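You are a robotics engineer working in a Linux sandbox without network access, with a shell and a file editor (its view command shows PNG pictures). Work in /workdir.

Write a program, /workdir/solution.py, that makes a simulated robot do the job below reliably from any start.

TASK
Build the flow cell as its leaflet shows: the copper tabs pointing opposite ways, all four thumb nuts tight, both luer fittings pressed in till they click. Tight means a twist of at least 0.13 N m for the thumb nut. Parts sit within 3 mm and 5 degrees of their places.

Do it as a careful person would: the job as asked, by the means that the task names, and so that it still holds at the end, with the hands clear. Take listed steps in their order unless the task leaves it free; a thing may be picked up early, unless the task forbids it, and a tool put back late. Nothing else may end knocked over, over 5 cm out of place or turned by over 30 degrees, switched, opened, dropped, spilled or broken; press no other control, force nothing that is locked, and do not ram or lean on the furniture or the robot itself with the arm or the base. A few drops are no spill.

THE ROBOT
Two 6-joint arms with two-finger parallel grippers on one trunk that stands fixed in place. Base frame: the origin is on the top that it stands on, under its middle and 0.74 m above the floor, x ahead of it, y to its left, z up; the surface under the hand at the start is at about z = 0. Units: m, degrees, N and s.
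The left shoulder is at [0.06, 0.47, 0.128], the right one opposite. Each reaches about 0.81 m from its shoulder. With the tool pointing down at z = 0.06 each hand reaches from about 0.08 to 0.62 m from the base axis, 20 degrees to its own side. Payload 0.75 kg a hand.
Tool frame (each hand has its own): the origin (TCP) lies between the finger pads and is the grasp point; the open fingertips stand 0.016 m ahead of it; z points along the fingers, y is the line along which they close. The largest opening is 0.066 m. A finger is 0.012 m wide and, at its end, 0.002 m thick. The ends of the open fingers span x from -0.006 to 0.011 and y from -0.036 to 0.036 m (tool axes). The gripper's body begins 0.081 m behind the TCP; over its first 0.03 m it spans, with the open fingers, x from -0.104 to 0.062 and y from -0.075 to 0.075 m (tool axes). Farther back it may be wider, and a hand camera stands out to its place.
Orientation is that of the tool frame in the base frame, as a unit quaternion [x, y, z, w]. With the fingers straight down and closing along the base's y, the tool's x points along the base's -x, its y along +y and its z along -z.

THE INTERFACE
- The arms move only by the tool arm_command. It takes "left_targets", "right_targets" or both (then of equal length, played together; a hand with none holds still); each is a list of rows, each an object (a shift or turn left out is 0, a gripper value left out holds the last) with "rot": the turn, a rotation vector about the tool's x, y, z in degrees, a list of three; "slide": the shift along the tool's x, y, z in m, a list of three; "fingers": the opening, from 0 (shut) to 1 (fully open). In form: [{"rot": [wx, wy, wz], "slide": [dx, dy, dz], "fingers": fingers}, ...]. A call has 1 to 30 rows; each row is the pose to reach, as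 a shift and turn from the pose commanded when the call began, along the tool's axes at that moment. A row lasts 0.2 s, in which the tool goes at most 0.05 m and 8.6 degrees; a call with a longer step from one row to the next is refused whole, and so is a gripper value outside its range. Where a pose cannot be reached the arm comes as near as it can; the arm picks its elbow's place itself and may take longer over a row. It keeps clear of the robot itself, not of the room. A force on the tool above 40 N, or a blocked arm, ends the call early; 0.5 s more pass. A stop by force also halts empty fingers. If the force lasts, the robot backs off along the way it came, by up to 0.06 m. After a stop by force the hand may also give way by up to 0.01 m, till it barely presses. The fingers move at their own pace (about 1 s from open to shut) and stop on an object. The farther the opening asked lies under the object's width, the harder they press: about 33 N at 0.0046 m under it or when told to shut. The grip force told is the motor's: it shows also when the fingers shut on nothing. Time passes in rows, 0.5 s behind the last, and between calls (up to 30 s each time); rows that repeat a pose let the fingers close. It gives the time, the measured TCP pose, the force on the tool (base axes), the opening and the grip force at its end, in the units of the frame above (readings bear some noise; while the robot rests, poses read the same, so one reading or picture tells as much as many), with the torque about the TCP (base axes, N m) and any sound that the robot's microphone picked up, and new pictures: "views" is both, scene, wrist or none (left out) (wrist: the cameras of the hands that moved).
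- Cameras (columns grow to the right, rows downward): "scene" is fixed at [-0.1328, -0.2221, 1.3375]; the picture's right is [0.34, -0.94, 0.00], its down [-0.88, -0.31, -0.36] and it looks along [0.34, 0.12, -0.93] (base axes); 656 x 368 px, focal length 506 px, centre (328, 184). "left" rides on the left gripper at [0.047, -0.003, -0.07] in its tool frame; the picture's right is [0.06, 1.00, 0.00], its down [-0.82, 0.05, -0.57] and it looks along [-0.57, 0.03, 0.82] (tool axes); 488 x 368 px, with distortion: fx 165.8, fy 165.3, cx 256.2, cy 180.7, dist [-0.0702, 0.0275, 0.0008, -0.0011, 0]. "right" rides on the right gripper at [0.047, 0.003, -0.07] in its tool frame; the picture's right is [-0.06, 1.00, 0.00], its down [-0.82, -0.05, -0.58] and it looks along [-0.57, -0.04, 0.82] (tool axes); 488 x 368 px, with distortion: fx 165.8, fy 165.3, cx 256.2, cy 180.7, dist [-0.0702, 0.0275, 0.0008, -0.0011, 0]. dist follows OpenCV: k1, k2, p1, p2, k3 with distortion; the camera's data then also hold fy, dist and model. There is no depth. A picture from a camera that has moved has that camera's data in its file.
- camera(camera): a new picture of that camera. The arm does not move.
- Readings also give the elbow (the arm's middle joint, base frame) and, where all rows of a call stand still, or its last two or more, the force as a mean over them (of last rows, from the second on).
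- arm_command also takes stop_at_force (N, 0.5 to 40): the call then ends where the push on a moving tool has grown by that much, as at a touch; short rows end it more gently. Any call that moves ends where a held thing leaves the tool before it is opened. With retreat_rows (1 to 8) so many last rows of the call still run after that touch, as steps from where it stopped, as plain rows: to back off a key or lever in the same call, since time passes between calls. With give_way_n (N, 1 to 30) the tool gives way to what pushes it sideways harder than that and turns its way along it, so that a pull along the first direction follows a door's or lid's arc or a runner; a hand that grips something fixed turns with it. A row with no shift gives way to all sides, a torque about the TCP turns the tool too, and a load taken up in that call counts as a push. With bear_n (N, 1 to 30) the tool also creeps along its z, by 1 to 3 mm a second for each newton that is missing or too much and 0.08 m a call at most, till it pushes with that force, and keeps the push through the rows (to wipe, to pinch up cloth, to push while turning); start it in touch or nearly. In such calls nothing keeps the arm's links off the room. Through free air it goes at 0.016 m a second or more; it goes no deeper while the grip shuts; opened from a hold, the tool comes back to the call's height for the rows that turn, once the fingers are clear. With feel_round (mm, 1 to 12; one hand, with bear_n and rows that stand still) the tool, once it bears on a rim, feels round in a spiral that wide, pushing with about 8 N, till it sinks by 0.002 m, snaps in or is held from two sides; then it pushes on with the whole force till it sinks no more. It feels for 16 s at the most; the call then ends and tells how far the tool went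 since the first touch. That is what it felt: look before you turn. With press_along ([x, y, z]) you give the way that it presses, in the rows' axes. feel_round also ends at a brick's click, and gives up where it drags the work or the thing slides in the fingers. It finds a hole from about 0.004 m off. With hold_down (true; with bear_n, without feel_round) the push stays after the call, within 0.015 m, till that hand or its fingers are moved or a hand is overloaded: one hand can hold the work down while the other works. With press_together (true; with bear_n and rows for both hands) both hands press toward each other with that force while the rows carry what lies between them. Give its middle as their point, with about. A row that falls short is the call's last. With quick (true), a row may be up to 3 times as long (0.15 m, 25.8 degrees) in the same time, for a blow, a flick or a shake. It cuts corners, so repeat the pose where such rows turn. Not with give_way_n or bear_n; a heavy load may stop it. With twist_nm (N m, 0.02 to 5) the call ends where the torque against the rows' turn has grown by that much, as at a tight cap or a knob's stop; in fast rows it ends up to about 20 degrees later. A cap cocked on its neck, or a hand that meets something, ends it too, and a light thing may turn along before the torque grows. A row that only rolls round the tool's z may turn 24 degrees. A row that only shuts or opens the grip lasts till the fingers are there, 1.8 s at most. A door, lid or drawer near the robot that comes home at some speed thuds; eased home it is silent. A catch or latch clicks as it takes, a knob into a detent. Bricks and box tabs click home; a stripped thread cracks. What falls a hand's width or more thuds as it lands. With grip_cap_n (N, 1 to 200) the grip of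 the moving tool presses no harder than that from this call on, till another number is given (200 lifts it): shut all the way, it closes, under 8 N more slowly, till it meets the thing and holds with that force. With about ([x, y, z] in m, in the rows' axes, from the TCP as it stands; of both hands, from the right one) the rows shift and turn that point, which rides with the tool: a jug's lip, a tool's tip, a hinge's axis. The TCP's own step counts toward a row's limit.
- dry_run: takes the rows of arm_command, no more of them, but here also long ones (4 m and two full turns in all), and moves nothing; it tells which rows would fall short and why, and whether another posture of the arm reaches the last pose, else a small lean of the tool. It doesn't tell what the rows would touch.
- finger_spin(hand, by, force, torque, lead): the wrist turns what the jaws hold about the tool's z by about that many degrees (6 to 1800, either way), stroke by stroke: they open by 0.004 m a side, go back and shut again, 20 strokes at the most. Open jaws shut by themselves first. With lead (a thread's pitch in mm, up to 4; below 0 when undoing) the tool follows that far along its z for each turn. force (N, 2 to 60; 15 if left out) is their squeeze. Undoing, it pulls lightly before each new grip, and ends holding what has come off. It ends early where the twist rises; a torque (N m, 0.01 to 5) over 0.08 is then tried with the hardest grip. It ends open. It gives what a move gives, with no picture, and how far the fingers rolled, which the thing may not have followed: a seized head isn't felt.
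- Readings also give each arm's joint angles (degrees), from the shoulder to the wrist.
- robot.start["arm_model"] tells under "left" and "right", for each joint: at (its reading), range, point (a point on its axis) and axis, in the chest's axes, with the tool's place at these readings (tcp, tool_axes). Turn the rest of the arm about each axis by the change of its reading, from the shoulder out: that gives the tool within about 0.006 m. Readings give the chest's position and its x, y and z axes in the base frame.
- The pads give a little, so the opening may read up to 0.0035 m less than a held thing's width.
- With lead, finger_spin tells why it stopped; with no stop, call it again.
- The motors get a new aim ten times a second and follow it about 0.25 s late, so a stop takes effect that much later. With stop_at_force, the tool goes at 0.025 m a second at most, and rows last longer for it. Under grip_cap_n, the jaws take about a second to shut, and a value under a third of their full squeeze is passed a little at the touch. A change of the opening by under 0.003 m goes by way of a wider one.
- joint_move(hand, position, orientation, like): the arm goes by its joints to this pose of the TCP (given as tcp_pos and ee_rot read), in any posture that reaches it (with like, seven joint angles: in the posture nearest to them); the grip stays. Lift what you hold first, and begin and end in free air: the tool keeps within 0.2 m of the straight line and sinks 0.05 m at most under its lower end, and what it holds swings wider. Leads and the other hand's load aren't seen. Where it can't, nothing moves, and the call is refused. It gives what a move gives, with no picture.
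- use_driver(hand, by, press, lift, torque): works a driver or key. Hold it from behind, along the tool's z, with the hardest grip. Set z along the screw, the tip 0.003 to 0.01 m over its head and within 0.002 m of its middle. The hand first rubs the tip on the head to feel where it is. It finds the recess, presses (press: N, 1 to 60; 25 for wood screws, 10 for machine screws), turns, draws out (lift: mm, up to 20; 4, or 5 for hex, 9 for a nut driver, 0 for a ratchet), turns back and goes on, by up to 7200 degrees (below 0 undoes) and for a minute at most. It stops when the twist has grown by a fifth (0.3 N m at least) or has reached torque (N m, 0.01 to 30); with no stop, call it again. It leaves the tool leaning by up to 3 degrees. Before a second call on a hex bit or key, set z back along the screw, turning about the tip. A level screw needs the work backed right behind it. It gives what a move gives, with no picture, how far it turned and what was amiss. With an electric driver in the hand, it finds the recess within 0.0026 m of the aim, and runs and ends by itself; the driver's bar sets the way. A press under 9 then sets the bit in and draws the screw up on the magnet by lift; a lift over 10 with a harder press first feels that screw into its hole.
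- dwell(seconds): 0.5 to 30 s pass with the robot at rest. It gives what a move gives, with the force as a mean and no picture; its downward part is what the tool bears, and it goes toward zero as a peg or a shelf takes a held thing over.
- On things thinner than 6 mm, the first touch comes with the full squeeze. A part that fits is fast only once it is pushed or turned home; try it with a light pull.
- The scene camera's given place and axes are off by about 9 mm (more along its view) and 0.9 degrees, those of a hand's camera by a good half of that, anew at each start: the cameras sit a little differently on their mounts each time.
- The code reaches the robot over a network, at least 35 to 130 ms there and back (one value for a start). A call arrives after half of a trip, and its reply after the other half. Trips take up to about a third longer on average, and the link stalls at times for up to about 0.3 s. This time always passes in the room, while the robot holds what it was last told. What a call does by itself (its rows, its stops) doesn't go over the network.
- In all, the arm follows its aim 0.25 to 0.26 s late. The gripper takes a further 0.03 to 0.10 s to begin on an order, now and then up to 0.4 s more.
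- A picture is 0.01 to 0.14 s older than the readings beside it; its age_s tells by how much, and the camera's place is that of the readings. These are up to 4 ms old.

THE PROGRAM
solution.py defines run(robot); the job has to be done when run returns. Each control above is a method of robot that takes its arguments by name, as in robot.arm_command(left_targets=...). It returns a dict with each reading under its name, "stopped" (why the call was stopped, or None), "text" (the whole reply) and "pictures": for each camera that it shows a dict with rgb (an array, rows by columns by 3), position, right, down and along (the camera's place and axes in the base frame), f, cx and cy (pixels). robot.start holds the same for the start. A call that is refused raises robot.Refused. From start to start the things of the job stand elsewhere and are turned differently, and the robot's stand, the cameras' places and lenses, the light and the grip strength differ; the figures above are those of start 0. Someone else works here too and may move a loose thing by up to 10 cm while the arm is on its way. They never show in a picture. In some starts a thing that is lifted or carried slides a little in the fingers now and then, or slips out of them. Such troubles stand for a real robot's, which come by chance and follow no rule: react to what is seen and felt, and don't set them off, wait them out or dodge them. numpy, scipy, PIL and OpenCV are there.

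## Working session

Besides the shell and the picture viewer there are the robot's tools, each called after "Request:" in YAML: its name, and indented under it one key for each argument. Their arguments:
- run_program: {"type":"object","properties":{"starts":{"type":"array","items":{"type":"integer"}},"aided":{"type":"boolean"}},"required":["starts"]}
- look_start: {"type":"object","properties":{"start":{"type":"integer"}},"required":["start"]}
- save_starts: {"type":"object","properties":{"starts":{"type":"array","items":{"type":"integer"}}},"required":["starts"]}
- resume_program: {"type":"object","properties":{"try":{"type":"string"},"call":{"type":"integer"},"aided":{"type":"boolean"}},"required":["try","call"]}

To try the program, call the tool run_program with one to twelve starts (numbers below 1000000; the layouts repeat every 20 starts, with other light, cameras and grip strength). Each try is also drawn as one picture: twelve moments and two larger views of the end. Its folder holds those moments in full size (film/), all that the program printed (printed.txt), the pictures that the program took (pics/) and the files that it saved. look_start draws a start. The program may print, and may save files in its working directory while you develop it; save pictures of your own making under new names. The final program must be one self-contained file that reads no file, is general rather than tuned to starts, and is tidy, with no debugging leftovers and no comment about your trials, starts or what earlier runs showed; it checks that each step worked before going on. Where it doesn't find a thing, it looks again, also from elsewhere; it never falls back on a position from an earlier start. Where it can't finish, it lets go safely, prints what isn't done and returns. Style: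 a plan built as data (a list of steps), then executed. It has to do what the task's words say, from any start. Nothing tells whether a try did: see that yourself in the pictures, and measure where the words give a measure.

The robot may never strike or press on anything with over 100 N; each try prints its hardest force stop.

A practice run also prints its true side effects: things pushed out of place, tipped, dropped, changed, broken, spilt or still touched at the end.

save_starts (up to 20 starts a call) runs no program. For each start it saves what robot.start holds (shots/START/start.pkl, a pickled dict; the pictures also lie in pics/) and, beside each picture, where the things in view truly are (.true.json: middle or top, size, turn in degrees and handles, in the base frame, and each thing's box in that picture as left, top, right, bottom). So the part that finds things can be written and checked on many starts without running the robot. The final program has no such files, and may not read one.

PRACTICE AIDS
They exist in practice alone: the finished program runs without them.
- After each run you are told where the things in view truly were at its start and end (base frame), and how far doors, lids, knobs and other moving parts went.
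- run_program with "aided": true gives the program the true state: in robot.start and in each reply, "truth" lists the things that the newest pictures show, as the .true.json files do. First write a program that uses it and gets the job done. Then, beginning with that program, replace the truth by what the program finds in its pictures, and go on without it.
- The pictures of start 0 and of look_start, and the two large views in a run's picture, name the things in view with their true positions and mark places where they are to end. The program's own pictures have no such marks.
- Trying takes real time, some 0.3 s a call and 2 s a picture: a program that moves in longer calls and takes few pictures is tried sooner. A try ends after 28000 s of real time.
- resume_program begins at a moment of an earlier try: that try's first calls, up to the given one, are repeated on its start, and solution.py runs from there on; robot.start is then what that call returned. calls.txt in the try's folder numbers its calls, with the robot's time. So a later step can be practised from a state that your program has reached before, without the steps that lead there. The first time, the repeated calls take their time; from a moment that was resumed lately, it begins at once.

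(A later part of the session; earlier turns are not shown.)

```bash
cd /workdir; wc -l src/*; ls runs | tail -30; cat src/g_plan.py
```

```text
  111 src/a_head.py
  345 src/b_shapes.py
  314 src/c_view.py
  458 src/d_arm.py
  790 src/f_skills.py
   52 src/g_plan.py
 2070 total
032_start221
032_start222
032_start228
033_start300
033_start301
033_start302
033_start303
033_start304
033_start305
033_start306
033_start308
033_start309
033_start310
033_start314
033_start317
034_start303
035_start303
036_start303
037_start403
037_start405
037_start407
037_start411
037_start412
037_start413
037_start414
037_start415
037_start416
037_start417
037_start418
037_start419


# ---------------------------------------------------------------- the plan

def layers(*kinds):
    return [(action, kind) for kind in kinds for action in ("stack", "bed_down")]


PLAN = [
    *[("calibrate", side) for side in SIDES],
    ("locate", "cell"),
    *layers("copper", "graphite", "gasket", "frame", "membrane", "frame"),
    ("inlay", "felt"),
    ("tuck_in", "felt"),
    *layers("gasket", "graphite", "copper", "end plate"),
    *[(action, rod) for rod in range(len(RODS)) for action in ("put_on", "run_down")],
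    *[("tighten", rod) for _ in range(2) for rod in range(len(RODS))],
    *[("press_in", "luer") for _ in PORTS],
]
ENDING = [("withdraw", side) for side in SIDES]
ATTEMPTS = 6


def carry_out(builder, steps):
    """Does the steps in turn, trying again where one goes wrong; returns those not done."""
    done, failures = 0, [0] * len(steps)
    if steps is not ENDING: done, steps = resume_steps(builder, steps)  #dev
    while done < len(steps) and failures[done] < ATTEMPTS:
        action, what = steps[done]
        try:
            if failures[done] % 3 == 2:
                builder.put_back()
            log("STEP", action, what, "attempt", failures[done], "call", builder.robot.n)  #dev
            getattr(builder, action)(what)
            done += 1
            save(builder, done)  #dev
        except (Trouble, builder.robot.Refused, np.linalg.LinAlgError) as trouble:
            print(f"{action} {what}: {trouble}")
            failures[done] += 1
            done -= isinstance(trouble, Missing)
            log("TROUBLE", action, what, trouble); trouble_hook(builder, done)  #dev
    return steps[done:]


def run(robot):
    robot = Recorder(robot)  #dev
    builder = Builder(robot)
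    left = carry_out(builder, PLAN)
    left += carry_out(builder, ENDING)
    print("Not done: " + ", ".join(f"{action} {what}" for action, what in left) if left
          else "The flow cell is built.")
    end_hook(builder)  #dev
```

```bash
cd /workdir; sed -n 1,420p src/f_skills.py
```

```text
# ---------------------------------------------------------------- skills

SIDES = ("right", "left")
PAD = 3.5 * MM
BITE = {"felt": 3 * MM, "end plate": 10 * MM, "nut": 10 * MM, "luer": 18 * MM, "lying luer": 9.2 * MM,
        "leaning nut": 13 * MM, "lying nut": 13 * MM, "upturned nut": 12.5 * MM}
LOWEST_TILT, TIP = 38, 74
ASKEW = spread_of((1.5, 1.5, 3), (4, 4, 1.5))
TUMBLED = spread_of((4, 4, 5), (7, 7, 5))
STACKED = spread_of((1, 1, 0.5), (0.3, 0.3, 1))
TRUNK = [solid((0.05, 0.05), 0, 0.06), solid((0.035, 0.035), 0, 0.3)]
WORK_AREA = (0.31, -0.1), (0.33, 0.62)
LOOKOUTS = ((0.27, 40), (0.25, 80), (0.42, 55), (0.42, 15), (0.25, -5))
SNUG, TIGHT, TIGHT_ENOUGH = 0.1, 0.2, 0.155
STROKE = 270
TOUCH = 5


def bite(kind):
    """How far below a part's top the fingertips reach."""
    return BITE.get(kind, 9 * MM)


def grip_on(kind, turn, tilt):
    """A tool pose in a part's frame that holds the part between the fingertips."""
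    tips = HEIGHT[kind] - bite(kind)
    off_axis = 0 if kind == "nut" else PAD
    back = 3.5 * MM * (kind == "lying luer")
    grip = level((0, 0, 0), turn) @ pointing_down((-back, 0, tips + 3 * MM), 0, tilt)
    grip = grip @ frame((-off_axis, 0, 3 * MM - FINGERTIP))
    return raised(grip, tips - lowest(grip)) if kind == "felt" else grip


def lowest(tool):
    """The height of the fingertips' lowest corner."""
    return apply(tool, [(PAD + x, 0, FINGERTIP) for x in (-4 * MM, 4 * MM)])[:, 2].min()


def opening_for(kind):
    return min(width_of(kind) + 12 * MM, FULL_OPENING)


def rest_alike(a, b):
    if a.kind in ROUND:
        return b.kind in ROUND
    return a.kind == b.kind and abs(wrap(heading(a.pose) - heading(b.pose), symmetry_of(a.kind))) < 30


def awkwardness(arm, pose):
    """How unfit a tool pose is for an arm, together with the pose above it."""
    turned = abs(wrap(heading(pose) - arm.chain.bearing(pose)))
    above = at_height(pose, max(pose[2, 3] + 0.03, 0.115))
    return max(arm.chain.strain(pose), arm.chain.strain(above)) ** 2 + turned / 600


@dataclass
class Choice:
    """Which arm takes which part, by which grip, to which seat: on the cell, or on the table if toppled."""
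    cost: float
    arm: Arm
    part: Part
    grip: np.ndarray
    seat: np.ndarray


def cheapest(choices):
    return min(choices, key=lambda choice: choice.cost)


class Builder:
    """Knows where the parts lie and carries out the steps."""

    def __init__(self, robot):
        self.robot = robot
        self.arms = [Arm(robot, side) for side in SIDES]
        self.cell = self.choice = self.home = None
        self.loose, self.missed, self.taken, self.tried = [], [], [], []
        self.dips = self.doubts = 0

    # ---- getting about

    def outlook(self, arm, radius, inward):
        """A pose high over the table, so far from the shoulder and so many degrees inward."""
        yaw = -inward * np.sign(arm.chain.shoulder[1])
        return level((*arm.chain.shoulder[:2], 0.25), yaw) @ pointing_down((radius, 0, 0))

    def park(self, arm):
        """Takes an arm out of the way, unless it is there already; tells whether it got there."""
        goal = self.outlook(arm, 0.25, 10)
        return (apart(arm.pose, goal) < 0.03 and arm.pose[2, 3] > 0.2) or arm.travel(goal)

    def take_turn(self, arm):
        for other in self.arms:
            if other is not arm:
                self.park(other)

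    # ---- searching

    def surveys(self):
        """Pictures of the table from one place after another, each with the area that it shows."""
        def overview():
            return View(self.robot.camera(camera="scene")["pictures"]["scene"]), *WORK_AREA

        self.take_turn(None)
        yield overview()
        for arm in self.arms:
            self.take_turn(arm)
            for radius, inward in LOOKOUTS:
                arm.travel(self.outlook(arm, radius, inward), FULL_OPENING)
                if radius < 0.3:
                    yield overview()
                yield arm.look(), self.outlook(arm, radius + 0.08, inward)[:2, 3], 0.22

    def search(self, kind):
        """The loose parts of a kind. If none is known, it looks till one shows plainly."""
        doubtful, surveys = [], self.surveys()
        while not any(name_of(part.kind) == kind for part in self.loose):
            view, middle, span = next(surveys, (None,) * 3)
            if view is None and not doubtful:
                self.missed = []
                raise Trouble(f"no {kind} is to be seen")
            if view is None:
                self.loose.append(max(doubtful, key=lambda part: part.score))
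                break
            view.cover(self.cell.pose, self.cell.boxes(), 0.01)
            for part in view.recognise(kind, middle, span, 3 * MM):
                part.score -= 0.15 * sum(name_of(other.kind) == kind and apart(part.pose, other.pose) < 0.04
                                         for other in self.missed)
                if part.score > PLAIN - 0.1: log("   candidate", kind, round(part.score, 2), xyz(part.pose))  #dev
                if part.score > PLAIN - 0.1:
                    (self.loose if part.score > PLAIN else doubtful).append(part)
        return [part for part in self.loose if name_of(part.kind) == kind]

    def spot(self, arm, part):
        """Looks for a loose part where it is thought to be, where glare is forgiven, and round about."""
        view = arm.look()
        view.cover(self.cell.pose, self.cell.boxes())
        found = [other for other in view.recognise(name_of(part.kind), part.pose[:2, 3], 0.15, 2.5 * MM)
                 if other.score > PLAIN or (part.kind != "felt" and apart(other.pose, part.pose) < 0.04)]
        found.sort(key=lambda other: 2 * apart(other.pose, part.pose) - other.score)
        log("   spot", part.kind, xyz(part.pose), [(round(float(p.score), 2), xyz(p.pose)[[0, 1, 3]].round().tolist()) for p in found])  #dev
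        for other in found:
            for spread in (LOOSELY, TUMBLED) if other.kind in FLAT else (ON_TABLE_OR_MAT,):
                arm.expect(spread)
                seen = arm.behold(view, other, other.pose, 0.8 if other.kind in FLAT else 0.85)
                if seen or (other.kind not in FLAT and other.score > PLAIN - 0.15):
                    part.kind, part.pose = other.kind, other.pose
                    arm.chain.reckon_with(part)
                    return part.kind in FLAT or self.examine(arm, part)
        return False

    def examine(self, arm, part):
        """Finds out from near by how a nut or luer rests, from more sides while there is doubt.

        Tells whether there is one at all.
        """
        here, scores = arm.pose, 0
        side = np.sign(wrap(arm.chain.bearing(here) - heading(here)))
        for looks, turn in enumerate((0, 45, -30), 1):
            place = (*part.pose[:2, 3], HEIGHT[part.kind] + 0.044)
            pose = pointing_down(place, heading(here) + side * turn, tilt_of(here))
            arm.glide(arm.chain.tucked(pose, here), opening=opening_for(part.kind))
            view = arm.look()
            stances = view.stances(part)
            scores = scores + np.array([other.score + 0.05 * (other.kind in ROUND) for other in stances])
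            best = stances[scores.argmax()]
            rival = max(score for other, score in zip(stances, scores) if not rest_alike(other, best))
            log("   stance", view.tag[0], best.kind, xyz(best.pose), round(scores.max() / looks, 2), round(scores.max() - rival, 2))  #dev
            if scores.max() - rival > 0.15:
                break
        part.kind = view.way_up(inverse(view.pose) @ best.pose) if best.kind in STANDING_NUTS else best.kind
        part.pose = level((*best.pose[:2, 3], 0), heading(best.pose) * (best.kind not in ROUND))
        arm.expect(ON_TABLE_OR_MAT)
        return scores.max() / looks > 0.6

    def vantages(self, arm, view, tool):
        """Poses near the given one, first those from which the cell shows best past fingers and load."""
        cell, options = self.cell, []
        rim = apply(cell.pose, np.vstack([rectangle(SLAB + 12 * MM, SLAB_TOP),
                                          rectangle(PLATE + 8 * MM, cell.top())])[:, :3])
        for turn in (0, 40, -40, 80, -80):
            for x in (-0.12, -0.06, -0.03, 0, 0.03, 0.06, 0.1):
                for y in (0, 0.06, -0.06, 0.1, -0.1, 0.14, -0.14):
                    stand = level((*cell.pose[:2, 3], 0.16), heading(tool) + turn)
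                    pose = stand @ pointing_down((x, y, 0), 0, tilt_of(tool))
                    shown = view.shows(apply(inverse(pose @ arm.mount), rim)[None]).mean()
                    options.append((1.5 * np.hypot(x, y) + abs(turn) / 600 - shown, pose))
        taken = []
        for _, pose in sorted(options, key=lambda option: option[0]):
            if all(apart(pose, other) > 0.07 for other in taken):
                if arm.chain.strain(pose) < 0.9 and not self.crowding(pose):
                    taken.append(pose)
                    yield pose

    def sight_cell(self, arm, view):
        """Measures the cell where it is thought to be, or else round about."""
        cell = self.cell
        arm.expect(LOOSELY)
        ground = level((*cell.pose[:2, 3], 0), heading(cell.pose))
        if arm.behold(view, cell, ground, 0.75):
            return True
        for _, pose in view.match(cell, ground, 0.16, 2 * MM, 3):
            turn = wrap(heading(pose) - heading(ground), 180)
            if arm.behold(view, cell, level(pose[:3, 3], heading(ground) + turn), 0.8):
                return True
        return False

    def find_cell(self, arm, tool):
        """Gets a plain sight of the cell with the tool held much as given; tells whether it did."""
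        view = arm.look()
        near = apart(arm.pose, self.cell.pose) < 0.1 and arm.pose[2, 3] > CARRY_HEIGHT - 0.01
        if near and not arm.load and self.sight_cell(arm, view):
            return True
        for pose in islice(self.vantages(arm, view, tool), 4):
            arm.travel(pose)
            if self.sight_cell(arm, arm.look()):
                return True
        return False

    def come_over(self, arm, tool):
        """Measures the cell anew and brings the tool to a pose in its frame, high over it."""
        if not self.find_cell(arm, self.cell.pose @ tool):
            raise Trouble("the base isn't where it was")
        arm.travel(self.cell.pose @ tool)
        self.watch(arm, self.cell)

    def watch(self, arm, target):
        """Measures the cell, or the topmost plate past the rods and what is on them."""
        view = arm.look()
        if target is not self.cell:
            view.cover(self.cell.pose, self.cell.rods() + self.cell.fittings())
        return arm.glimpse(view, target)

    def top_plate(self, arm):
        """Turns the arm's attention from the cell to its topmost plate."""
        plate = self.cell.plates()[-1]
        arm.expect(STACKED)
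        return Part(plate.kind, self.cell.pose @ plate.pose)

    # ---- choosing

    def crowding(self, tool):
        """Zero if the hand's body is well clear of the trunk and the cell, one if it touches."""
        points = apply(tool, hand_points())
        tower, half = solid(PLATE, 0, ROD_TOP + 0.01)
        return ramp(min(gap(points, *box) for box in [*TRUNK, (self.cell.pose @ tower, half)]), 0.02, 0)

    def cost(self, arm, tool):
        return awkwardness(arm, tool) + 2 * self.crowding(tool)

    def tries(self, arm, part, grip):
        """How often a grip has come to nothing since a part was last fitted."""
        return sum(old.arm is arm and apart(old.part.pose, part.pose) < 0.03 and np.allclose(old.grip, grip)
                   for old in self.tried)

    def venture(self, arm, tool):
        """Like cost, for a hand that leans low: it had better keep over ground where parts have lain."""
        points = apply(tool, hand_points())
        known = np.array([part.pose[:2, 3] for part in (self.cell, *self.taken, *self.loose)])
        ways = np.linalg.norm(points[points[:, 2] < 0.08, None, :2] - known, axis=2).min(1)
        return self.cost(arm, tool) + 2 * ramp(ways.max(initial=0), 0.08, 0.14)

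    def rightings(self, arm, part):
        """Ways to take a toppled nut and set it down nearer to upright, where a nut has stood.

        The hand can tip it by a little less than a right angle. If the nut lies askew for that,
        it is only moved.
        """
        kind, left = part.kind, max(TOPPLED[part.kind] - TIP, 0)
        clearings = [other for other in self.taken if other.kind == "nut"] or [part]
        places = [level(other.pose[:3, 3], yaw) for other in clearings for yaw in range(0, 360, 30)]
        steep, tip = grip_on(kind, 0, LOWEST_TILT), tipped(kind, left) @ inverse(tipped(kind))
        again = np.array([self.venture(arm, place @ steep) for place in places])
        giving = np.array([self.venture(arm, place @ tip @ steep) for place in places]) + again * (left > 30)
        for turn in range(0, 360, 30 if kind in ROUND else 360):
            turned = level((0, 0, 0), turn)
            yield Choice(self.venture(arm, part.pose @ turned @ steep) + giving.min(), arm, part,
                         turned @ steep, places[giving.argmin()] @ tip @ inverse(turned))
        for turn in range(0, 360, 90 if kind in ROUND else 180):
            for grip in (grip_on(kind, turn, tilt) for tilt in (0, 15, 30)):
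                cost, index = min((again[i] + self.venture(arm, places[i] @ grip), i)
                                  for i in again.argsort()[:4])
                cost += self.venture(arm, part.pose @ grip) + giving.min() + 0.5
                yield Choice(cost, arm, part, grip, places[index])

    def choose(self, part, place, ways, yaws):
        """The best way to bring a part to a place on the cell.

        The tool may arrive turned by any of the ways, and the part by any of the yaws. A lying
        luer arrives with the hand leaning far over, which only has room between the nuts.
        """
        if part.kind in TOPPLED and name_of(part.kind) == "nut":
            return cheapest(way for arm in self.arms for way in self.rightings(arm, part))
        options, tilts, upright = [], (0, 10, 20, 28, 35), np.eye(4)
        turns = range(0, 360, 30 if part.kind in ROUND else 180)
        if part.kind == "lying luer":
            tilts, upright = (LOWEST_TILT,), inverse(tipped(part.kind))
            ways = [side * (90 + np.sign(place[0]) * off) for side in (1, -1) for off in (16, 21)]
        for tilt in tilts:
            extra = tilt / 50 + (part.kind == "luer" and tilt > 30) - 4 * part.score
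            grips = {turn: grip_on(part.kind, turn, tilt) for turn in turns}
            for arm in self.arms:
                taking = {turn: self.cost(arm, part.pose @ grip) + 0.4 * self.tries(arm, part, grip)
                          for turn, grip in grips.items()}
                giving = {way: self.cost(arm, self.cell.pose @ level(place, way) @ upright @ grips[0])
                          for way in ways}
                options += [Choice(taking[turn] + giving[way] + extra, arm, part, grips[turn],
                                   level(place, way - turn * (part.kind != "lying luer")))
                            for turn in turns for way in ways if not yaws or (way - turn) % 360 in yaws]
        return cheapest(options)

    def next_port(self):
        """A free port. The one that suits a hand leaning over is kept for last, in case a luer lies."""
        cell, lying = self.cell, Part("lying luer", self.cell.pose)
        taken = [part.pose[:2, 3].tolist() for part in cell.fitted if part.kind == "luer"]
        return max(((*port, cell.top() - LUER_STEM) for port in PORTS.tolist() if port not in taken),
                   key=lambda place: self.choose(lying, place, (), ()).cost)

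    # ---- handling

    def fit(self, kind, place, lower, ways=(0, 180), yaws=()):
        """Brings a part over its place on the cell, lowers it in the given way and lets go of it.

        One that slips out right over its place counts as fitted too, since the next step checks that.
        """
        if not any(arm.load for arm in self.arms):
            self.take_up(kind, place, ways, yaws)
        arm, seat = self.choice.arm, self.choice.seat
        try:
            self.come_over(arm, at_height(seat, ROD_TOP + 0.025) @ inverse(arm.hold))
            lower(arm, seat)
        except Dropped as trouble:
            if kind == "luer" or apart(arm.pose @ arm.hold, self.cell.pose @ seat) > 0.02:
                raise
            print(f"{trouble} over its place")
        arm.load = None
        arm.fingers(opening_for(kind) - 5 * MM * (kind == "luer"))
        self.cell.fitted.append(Part(kind, seat))
        self.tried = []
        arm.glide(at_height(arm.pose, CARRY_HEIGHT), 0.015)

    def retake(self, arm, height, least):
        """Takes the part fitted last up again, if it shows about so far above its place."""
        view, fitted = arm.look(), self.cell.fitted[-1]
        pose, top = raised(self.cell.pose @ fitted.pose, height), (0, 0, HEIGHT[fitted.kind])
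        fit = view.grope(inverse(view.pose) @ pose, fitted.edges, TUMBLED)
        part = Part(fitted.kind, view.pose @ fit.pose)
        log("   retake", part.kind, round(fit.support, 2), round(fit.shown, 2), show(inverse(pose) @ part.pose))  #dev
        if fit.support > least and part.pose[2, 3] > pose[2, 3] - 8 * MM:
            flat = level(apply(part.pose, top) - top, heading(part.pose))
            arm.expect(TUMBLED)
            self.pick(arm, part, inverse(part.pose) @ flat @ self.choice.grip)
            self.undo(f"the {part.kind} stood above its place")

    def undo(self, why):
        """Counts the part fitted last as not fitted."""
        self.cell.fitted.pop()
        raise Missing(why)

    def take_up(self, kind, place, ways, yaws):
        """Finds a part and picks it up; a toppled nut is set upright first."""
        for _ in range(6):
            self.choice = choice = self.approach(kind, place, ways, yaws)
            self.tried.append(choice)
            arm, part = choice.arm, choice.part
            (self.right_luer if part.kind == "lying luer" else self.pick)(arm, part, choice.grip)
            self.home = arm.load.pose
            self.taken.append(Part(part.kind, part.pose))
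            if arm.load.kind == kind:
                return
            self.home = choice.seat
            self.put_back()
        raise Trouble(f"the {kind} won't stand upright")

    def approach(self, kind, place, ways, yaws):
        """Goes over a part of a kind with the arm that suits it, and returns how to take it."""
        spotted = None
        for _ in range(8):
            choice = cheapest(self.choose(part, place, ways, yaws) for part in self.search(kind))
            arm, part = choice.arm, choice.part
            log("CHOICE", kind, arm.side, round(choice.cost + 4 * part.score, 2), "tilt", round(180 - lean(choice.grip)), xyz(part.pose), "call", self.robot.n)  #dev
            if spotted == (arm, part):
                return choice
            self.take_turn(arm)
            for back in (0.02, 0.09):
                tool = part.pose @ choice.grip
                tilt = 10 if part.kind in TOPPLED else tilt_of(tool)
                stand = level((*tool[:2, 3], CARRY_HEIGHT + 0.005), heading(tool))
                stand = stand @ pointing_down((-back - 0.1 * np.tan(np.radians(tilt)), 0, 0), 0, tilt)
                arm.travel(arm.chain.tucked(stand, tool), FULL_OPENING)
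                if self.spot(arm, part):
                    spotted, part.score = (arm, part), 1.5
                    break
            else:
                self.loose.remove(part)
                self.missed.append(part)
        raise Trouble(f"no {kind} stays in sight")

    def pick(self, arm, part, grip):
        self.hover(arm, part, grip)
        self.lift(arm, part, grip)

    def right_luer(self, arm, part, grip):
        """Takes a lying luer, and counts the end toward the camera as its top."""
        forward = level((0, 0, 0), heading(grip))
        self.pick(arm, part, grip)
        part.pose = part.pose @ forward
        arm.load = Part("luer", part.pose @ tipped(part.kind))
        arm.hold = arm.hold @ forward @ tipped(part.kind)

    def turn_round(self, arm, part):
        """Lays a luer back that was taken by the wrong end, and turns it round on the table."""
        self.put_back()
        self.loose.pop()
        arm.travel(at_height(part.pose @ grip_on(part.kind, 0, 0), CARRY_HEIGHT))
        arm.expect(LOOSELY)
        self.pick(arm, part, grip_on(part.kind, 0, 0))
        bearing = arm.chain.bearing(arm.pose)
        self.home = level(part.pose[:3, 3], bearing + np.copysign(155, wrap(heading(arm.pose) - bearing)))
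```

```bash
cd /workdir; sed -n 420,790p src/f_skills.py
```

```text
        self.home = level(part.pose[:3, 3], bearing + np.copysign(155, wrap(heading(arm.pose) - bearing)))
        self.put_back()

    def hover(self, arm, part, grip):
        """Looks at a part from ever nearer, and ends with open fingers just over it."""
        clear = HEIGHT[part.kind] - lowest(grip) + 8 * MM
        above = raised(part.pose @ grip, clear + 0.02)
        if abs(wrap(heading(above) - heading(arm.pose))) > 20 or apart(above, arm.pose) > 0.05:
            arm.travel(at_height(above, max(CARRY_HEIGHT - 0.03, above[2, 3])))
        arm.glide(above, opening=opening_for(part.kind))
        least = 0.7 if part.kind in FLAT else 0.6
        for _ in range(3):
            view = arm.look()
            seen = arm.behold(view, part, part.pose, least)
            if not seen:
                arm.waver()
                seen = arm.behold(view, part, part.pose, least)
            if not seen or abs(wrap(heading(part.pose @ grip) - heading(above))) > 20:
                raise Trouble(f"the {part.kind} doesn't lie as it seemed to")
            way = apart(arm.pose, part.pose @ grip)
            arm.settle(raised(part.pose @ grip, clear), 1.3 * MM, 5)
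            if way < 6 * MM:
                break

    def lift(self, arm, part, grip):
        if not (self.pinch if part.kind == "felt" else self.clasp)(arm, part, grip):
            arm.fingers(opening_for(part.kind))
            arm.glide(raised(arm.pose, 0.04), 0.01)
            raise Trouble(f"the fingers didn't get hold of the {part.kind}")
        arm.load, arm.hold = part, inverse(arm.pose) @ part.pose
        arm.hold[1, 3] = 0
        self.loose = [other for other in self.loose if other is not part]
        self.dips = 0
        arm.glide(raised(arm.pose, 0.04), 0.008)

    def clasp(self, arm, part, grip):
        """Lowers the fingers round a part and shuts them; tells whether they hold it."""
        arm.glide(part.pose @ grip, 0.005, stop_at_force=15)
        log("   at grip", show(inverse(part.pose @ grip) @ arm.pose), arm.push)  #dev
        short = arm.pose[2, 3] - (part.pose @ grip)[2, 3]
        return short < bite(part.kind) - 1 * MM and self.close_on(arm, part.kind)

    def pinch(self, arm, part, grip):
        """Takes the felt by its upper edge, whose height it feels first; the rest must stand clear."""
        part.pose = raised(part.pose, self.touch(arm, raised(part.pose @ grip, bite(part.kind)), 12 * MM))
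        goal, lead = part.pose @ grip, 0.0
        for _ in range(4):
            arm.fingers(opening_for(part.kind))
            arm.settle(raised(goal, lead), 1.2 * MM, 3)
            holds, short = self.close_on(arm, part.kind), arm.pose[2, 3] - goal[2, 3]
            log("   pinch", show(inverse(goal) @ arm.pose), arm.push)  #dev
            if holds and abs(short) < 0.7 * MM:
                return True
            lead -= 0.6 * short if holds else max(short, 0.5 * MM)
        return holds and abs(short) < 1.3 * MM

    def close_on(self, arm, kind):
        """Shuts the fingers, and tells whether they stopped at the width of the part."""
        arm.fingers(0)
        log("   width", arm.opening, arm.reply[arm.side + "_grip_force"])  #dev
        return abs(arm.opening - width_of(kind) + 1 * MM) < 3 * MM

    def measure(self, arm, target, place):
        """The load's pose in the frame of a place on the target, from a new picture."""
        self.doubts = 0 if self.watch(arm, target) else self.doubts + 1
        if self.doubts >= 3:
            self.doubts = 0
            arm.waver()
            raise Trouble(f"the {target.kind} isn't where it seemed to be")
        miss = inverse(target.pose @ place) @ arm.pose @ arm.hold
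        log("   miss", show(miss), arm.reply[arm.side + "_wrist_force"])  #dev
        return miss

    def align(self, arm, target, place, tolerance=0.9 * MM):
        """Holds the load at a place on the target, as the camera sees the two."""
        for _ in range(4):
            arm.settle(target.pose @ place @ inverse(arm.hold), tolerance, 4)
            miss = self.measure(arm, target, place)
            if np.hypot(*miss[:2, 3]) < tolerance + 0.3 * MM and lean(miss) < 2 and not self.doubts:
                if abs(heading(miss)) < 1 or arm.load.kind in ROUND:
                    return
        if np.linalg.norm(miss[:3, 3]) > 5 * MM:
            raise Trouble(f"the {arm.load.kind} can't be lined up")

    def dip(self, arm, target, mouth, aside, depth):
        """Lowers the load gently at a mouth, a pose in the target's frame; tells where it got to."""
        goal = target.pose @ mouth @ frame((*aside, 0)) @ inverse(arm.hold)
        arm.run_up(raised(goal, 1 * MM), depth + 1 * MM)
        arm.sink(goal[2, 3] - depth, TOUCH)
        log("   dip", self.dips, aside * 1000)  #dev
        return self.measure(arm, target, mouth)

    def insert(self, arm, target, mouth, depth, enough):
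        """Dips the load into a mouth till it sinks in far enough.

        Each dip makes up for where the earlier ones came down, and after some it feels round.
        """
        lead = np.zeros(2)
        for _ in range(8):
            radius = min(0.5 * MM * np.sqrt(max(self.dips - 1, 0)), 2.2 * MM)
            around = radius * np.array([np.cos(2.4 * self.dips), np.sin(2.4 * self.dips)])
            miss = self.dip(arm, target, mouth, lead + around, depth)
            if miss[2, 3] < -enough and np.hypot(*miss[:2, 3]) < 3 * MM and lean(miss) < 4.5:
                return
            self.dips += 1
            lead = np.clip(lead - 0.4 * (miss[:2, 3] - around), -4 * MM, 4 * MM)
            if miss[2, 3] < -2 * MM:
                arm.glide(raised(arm.pose, 5 * MM - miss[2, 3]), 0.006, free=False)
        raise Trouble(f"the {arm.load.kind} won't go in")

    def lower_plate(self, arm, seat):
        """Threads a plate onto the four rods, and takes it down till it or the fingertips meet the stack."""
        cell = self.cell
        self.align(arm, cell, at_height(seat, ROD_TOP + 5 * MM))
        self.insert(arm, cell, at_height(seat, ROD_TOP), 9 * MM, 5.5 * MM)
        tips = lowest(inverse(arm.hold))
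        arm.glide(cell.pose @ raised(seat, max(-tips, 0) + 0.8 * MM) @ inverse(arm.hold), 0.007, free=False)
        log("   down", show(inverse(cell.pose @ seat) @ arm.pose @ arm.hold), arm.reply[arm.side + "_wrist_force"])  #dev

    def lower_felt(self, arm, seat):
        """Sets the felt into the window of the topmost frame, till the fingertips reach the rim."""
        plate = self.cell.plates()[-1]
        window, mouth = self.top_plate(arm), raised(inverse(plate.pose) @ seat, HEIGHT[plate.kind])
        arm.glide(window.pose @ raised(mouth, 0.025) @ inverse(arm.hold))
        self.watch(arm, window)
        self.align(arm, window, raised(mouth, 6 * MM))
        tips = lowest(inverse(arm.hold))
        log("   tips", tips * 1000)  #dev
        self.insert(arm, window, mouth, tips + 1 * MM, tips - 1.9 * MM)

    def lower_nut(self, arm, seat):
        """Slides a nut over the end of its rod, down to the thread."""
        self.align(arm, self.cell, at_height(seat, ROD_TOP + 5 * MM))
        self.insert(arm, self.cell, at_height(seat, ROD_TOP), 7 * MM, 4 * MM)

    def lower_luer(self, arm, seat):
        """Pushes a luer into a port of the end plate till it clicks."""
        if self.choice.part.kind == "lying luer" and not arm.look().shows_bore(inverse(arm.mount) @ arm.hold):
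            self.turn_round(arm, self.choice.part)
            raise Trouble("the luer lay the wrong way round")
        lid, mouth = self.top_plate(arm), raised(inverse(self.cell.plates()[-1].pose) @ seat, LUER_STEM)
        arm.glide(lid.pose @ raised(mouth, 0.015) @ inverse(arm.hold))
        self.watch(arm, lid)
        self.align(arm, lid, raised(mouth, 5 * MM))
        arm.sounds = ""
        self.insert(arm, lid, mouth, 6.5 * MM, 3.5 * MM)
        for _ in range(14):
            if "snap" in arm.sounds or arm.push > arm.idle + 21:
                break
            arm.send([raised(arm.aim, -depth * MM) for depth in (1, 2, 2)])
            log("   press", show(inverse(lid.pose @ mouth) @ arm.pose @ arm.hold), arm.push, arm.sounds)  #dev
        if "snap" not in arm.sounds or self.measure(arm, lid, mouth)[2, 3] > -4.5 * MM:
            raise Trouble("no click was heard from the luer")

    def put_back(self):
        """Sets a load down where it was taken from."""
        for arm in self.arms:
            if arm.load:
                part = Part(arm.load.kind, level(self.home[:3, 3], heading(self.home)))
                goal = self.home @ inverse(arm.hold)
                arm.travel(raised(goal, 0.02))
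                arm.settle(raised(goal, 5 * MM), 1.5 * MM, 3)
                arm.sink(goal[2, 3] - 2.5 * MM, TOUCH - 2)
                arm.load = None
                arm.fingers(opening_for(part.kind))
                self.loose.append(part)

    def inspect_plate(self, arm):
        """Whether the topmost plate shows at all, and whether it is seen to lie flat at its seat."""
        cell, view = self.cell, arm.look()
        below, plate = [cell, *cell.plates()][-2:]
        view.cover(cell.pose, cell.rods())
        seat = inverse(view.pose) @ cell.pose @ plate.pose
        fit = view.grope(seat, plate.edges, ASKEW)
        miss = inverse(seat) @ fit.pose
        log("   CHECK", plate.kind, round(fit.support, 2), round(fit.shown, 2), show(miss))  #dev
        near_truth(self.robot, self.cell.pose, plate.kind)  #dev
        there = view.shows_colour(seat, plate, below)
        seated = lean(miss) < 2 and np.linalg.norm(miss[:3, 3]) < 3.5 * MM
        return there, there and seated and fit.support > 0.65

    def touch(self, arm, goal, opening):
        """Presses the fingertips on what they should meet at a pose; tells how far above it they stop."""
        arm.fingers(opening)
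        arm.glide(raised(goal, 0.022), 0.012)
        arm.settle(raised(goal, 0.014), 1.2 * MM, 3)
        arm.sink(goal[2, 3] - 6 * MM, TOUCH + 2)
        height = arm.pose[2, 3] - goal[2, 3]
        log("   pat", opening, (arm.pose[:3, 3] - goal[:3, 3]) * 1000, arm.push)  #dev
        arm.glide(raised(arm.pose, 0.015), 0.008, free=False)
        return height

    def pat(self, arm, opening):
        """Touches the part laid last; tells how far above its place its top is."""
        part = self.cell.fitted[-1]
        tool = self.cell.pose @ part.pose @ self.choice.grip
        top = (self.cell.pose @ part.pose)[2, 3] + HEIGHT[part.kind]
        return self.touch(arm, raised(tool, top - lowest(tool)), opening)

    def straddle(self, rod):
        """Brings open, upright fingers round the nut on a rod, with the wrist rolled back."""
        cell = self.cell
        grip = level((*RODS[rod], cell.top())) @ grip_on("nut", 0, 0)
        arm = min(self.arms, key=lambda arm: arm.chain.strain(arm.upright((cell.pose @ grip)[:3, 3]))
                  + 0.3 * (apart(arm.pose, cell.pose) > 0.1))

        def tool():
            return arm.upright((cell.pose @ grip)[:3, 3], -STROKE / 2)

        self.take_turn(arm)
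        if abs(arm.opening - opening_for("nut")) > 2 * MM:
            arm.fingers(opening_for("nut"))
        self.come_over(arm, inverse(cell.pose) @ at_height(tool(), CARRY_HEIGHT))
        for _ in range(2):
            arm.settle(at_height(tool(), ROD_TOP + 0.014 + FINGERTIP), 1.3 * MM, 4)
            self.watch(arm, cell)
            if apart(arm.pose, tool()) < 1.6 * MM:
                break
        arm.glide(tool(), 0.005, stop_at_force=15)
        near_truth(self.robot, cell.pose @ grip, "nut", 0.01)  #dev
        log("   straddle", arm.side, rod, round(arm.rolled), (inverse(cell.pose @ grip) @ arm.pose)[:3, 3] * 1000, round(lean(arm.pose), 1))  #dev
        if np.linalg.norm(arm.pose[:3, 3] - tool()[:3, 3]) > 5 * MM:
            self.leave_nut(arm)
            raise Trouble("the fingers didn't get round the nut")
        return arm

    def leave_nut(self, arm):
        arm.fingers(opening_for("nut"))
        arm.glide(at_height(arm.pose, CARRY_HEIGHT), 0.015)

    # ---- steps

    def calibrate(self, side):
        """Parks an arm and finds out how its camera sits."""
        arm = self.arms[SIDES.index(side)]
        self.park(arm)
        views = []
        for opening in (FULL_OPENING, 0.03):
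            arm.fingers(opening)
            views.append((View(self.robot.camera(camera=side)["pictures"][side]), arm.opening))
        if not arm.find_mount(views):
            arm.travel(self.outlook(arm, 0.3, 30))
            raise Trouble(f"the {side} camera doesn't show its fingers")
        log("mount", show(arm.mount))  #dev

    def locate(self, kind):
        """Finds the base."""
        for view, middle, span in self.surveys():
            cell = Cell(kind, level((*middle, 0)))
            for score, cell.pose in view.match(cell, cell.pose, span, 3 * MM, 2):
                log("   candidate", kind, round(score, 2), xyz(cell.pose))  #dev
                self.cell, over = cell, pointing_down(cell.pose[:3, 3])
                arm = min(self.arms, key=lambda arm: np.linalg.norm(arm.chain.wrist(over)))
                self.take_turn(arm)
                if score > PLAIN - 0.1 and self.find_cell(arm, arm.upright(cell.pose[:3, 3])):
                    return
        raise Trouble("the base isn't to be seen")

    def stack(self, kind):
        """Lays a plate on the stack; a second copper plate with its tab the other way."""
        yaws = [round(heading(plate.pose) + 180) % 360
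                for plate in self.cell.plates() if plate.kind == kind == "copper"]
        self.fit(kind, (0, 0, self.cell.top()), self.lower_plate, yaws=yaws)

    def bed_down(self, kind):
        """Sees that the plate lies flat on the stack, and presses it down if it doesn't."""
        arm = self.choice.arm
        there, flat = self.inspect_plate(arm)
        if flat:
            return
        self.retake(arm, ROD_TOP - self.choice.seat[2, 3], 0.75)
        self.come_over(arm, at_height(self.choice.seat @ self.choice.grip, CARRY_HEIGHT + 0.005))
        if not there and not self.inspect_plate(arm)[0]:
            self.undo(f"the {kind} isn't on the stack")
        height = self.pat(arm, 48 * MM)
        arm.glide(at_height(arm.pose, CARRY_HEIGHT), 0.015, opening=FULL_OPENING)
        if not self.inspect_plate(arm)[1] and height > 3 * MM:
            raise Trouble(f"the {kind} hangs on the rods")

    def inlay(self, kind):
        """Lays the felt into the topmost frame."""
        self.fit(kind, self.cell.plates()[-1].pose[:3, 3], self.lower_felt)

    def tuck_in(self, kind):
        """Feels that the felt is flush with its frame, and takes it up again if it isn't."""
        arm = self.choice.arm
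        rim = self.pat(arm, 42 * MM)
        proud = self.pat(arm, 12 * MM) - rim
        arm.glide(at_height(arm.pose, ROD_TOP + 0.025), 0.015, opening=opening_for(kind))
        self.robot.camera(camera=arm.side); near_truth(self.robot, self.cell.pose, kind)  #dev
        if proud < -2.8 * MM and rim < 2.8 * MM:
            self.undo("the frame is empty")
        if proud > 1.2 * MM or rim > 4 * MM:
            self.retake(arm, rim + proud, 0.6)
            raise Trouble("the felt stands out of the frame")

    def put_on(self, rod):
        """Sets a nut on a rod."""
        self.fit("nut", (*RODS[rod], ROD_TOP - 8 * MM), self.lower_nut, range(0, 360, 30))

    def run_down(self, rod):
        """Spins the nut down till two strokes in a row are stopped, keeping the hand over the rod."""
        arm, nut = self.straddle(rod), self.cell.fitted[-1]
        start, place, stops = arm.aim, arm.pose[:3, 3], 0
        for stroke in range(16):
            if not self.close_on(arm, "nut"):
                absent = stroke == 0 and arm.opening < 8 * MM
                self.leave_nut(arm)
                if absent:
                    self.undo("there is no nut on the rod")
                raise Trouble("the fingers lost the nut")
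            stops = 0 if arm.roll(STROKE / 2 - arm.rolled, 4 if stops else 23, twist_nm=SNUG) else stops + 1
            log("   stroke", stroke, round(arm.rolled), "T", round(arm.torque, 2), "w", arm.opening, (arm.pose[:3, 3] - place) * 1000)  #dev
            if stops == 2:
                nut.pose = at_height(nut.pose, self.cell.top())
                self.leave_nut(arm)
                return
            arm.fingers(2 * NUT_RADIUS + 8 * MM)
            if not stops:
                start = frame(np.clip(0.7 * (place - arm.pose[:3, 3]), -3 * MM, 3 * MM)) @ start
            turned = arm.rolled + STROKE / 2
            angles = np.linspace(turned, 0, int(abs(turned) / 23) + 2)
            arm.send([start @ level((0, 0, 0), angle) for angle in angles])
            if np.linalg.norm(arm.pose[:3, 3] - place) > 6 * MM:
                break
        self.leave_nut(arm)
        raise Trouble("the nut isn't down yet")

    def wring_nut(self, rod):
        """Turns a nut on in small steps till it is tight; returns their torques less the wrist's friction.

        Fingers that slip on the nut wander off it, which ends the turn too.
        """
        arm = self.straddle(rod)
        idle = np.mean([arm.wring() for _ in range(5)])
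        if not self.close_on(arm, "nut"):
            self.leave_nut(arm)
            raise Trouble("the fingers didn't get hold of the nut")
        place, twists = arm.pose, [arm.wring() - idle for _ in range(3)]
        while np.median(twists[-3:]) < TIGHT:
            if arm.rolled >= STROKE / 2 or apart(arm.pose, place) >= 2.3 * MM:
                break
            twists.append(arm.wring() - idle)
        log("   tighten", rod, round(idle * 100), np.round(np.array(twists) * 100).astype(int), round(apart(arm.pose, place) * 1000, 1), arm.opening)  #dev
        self.leave_nut(arm)
        return twists

    def tighten(self, rod):
        """Tightens a nut over again till it is tight from the very start of a new grip.

        Weak fingers slip before that; then the twist at which they do has to be enough.
        """
        peaks = []
        for _ in range(4):
            twists = self.wring_nut(rod)
            if np.median(twists[1:4]) > TIGHT - 0.01:
                return
            peaks.append(max(twists))
        if np.median(peaks) < TIGHT_ENOUGH:
            raise Trouble("the nut isn't tight yet")

    def press_in(self, kind):
        """Presses a luer fitting into a free port."""
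        self.fit(kind, self.next_port(), self.lower_luer)
        self.robot.camera(camera=self.choice.arm.side); near_truth(self.robot, self.cell.pose, "luer")  #dev

    def withdraw(self, side):
        """Sets down what is still held, and takes a hand clear of the work."""
        self.put_back()
        if not self.park(self.arms[SIDES.index(side)]):
            raise Trouble(f"the {side} arm was stopped on its way")
```

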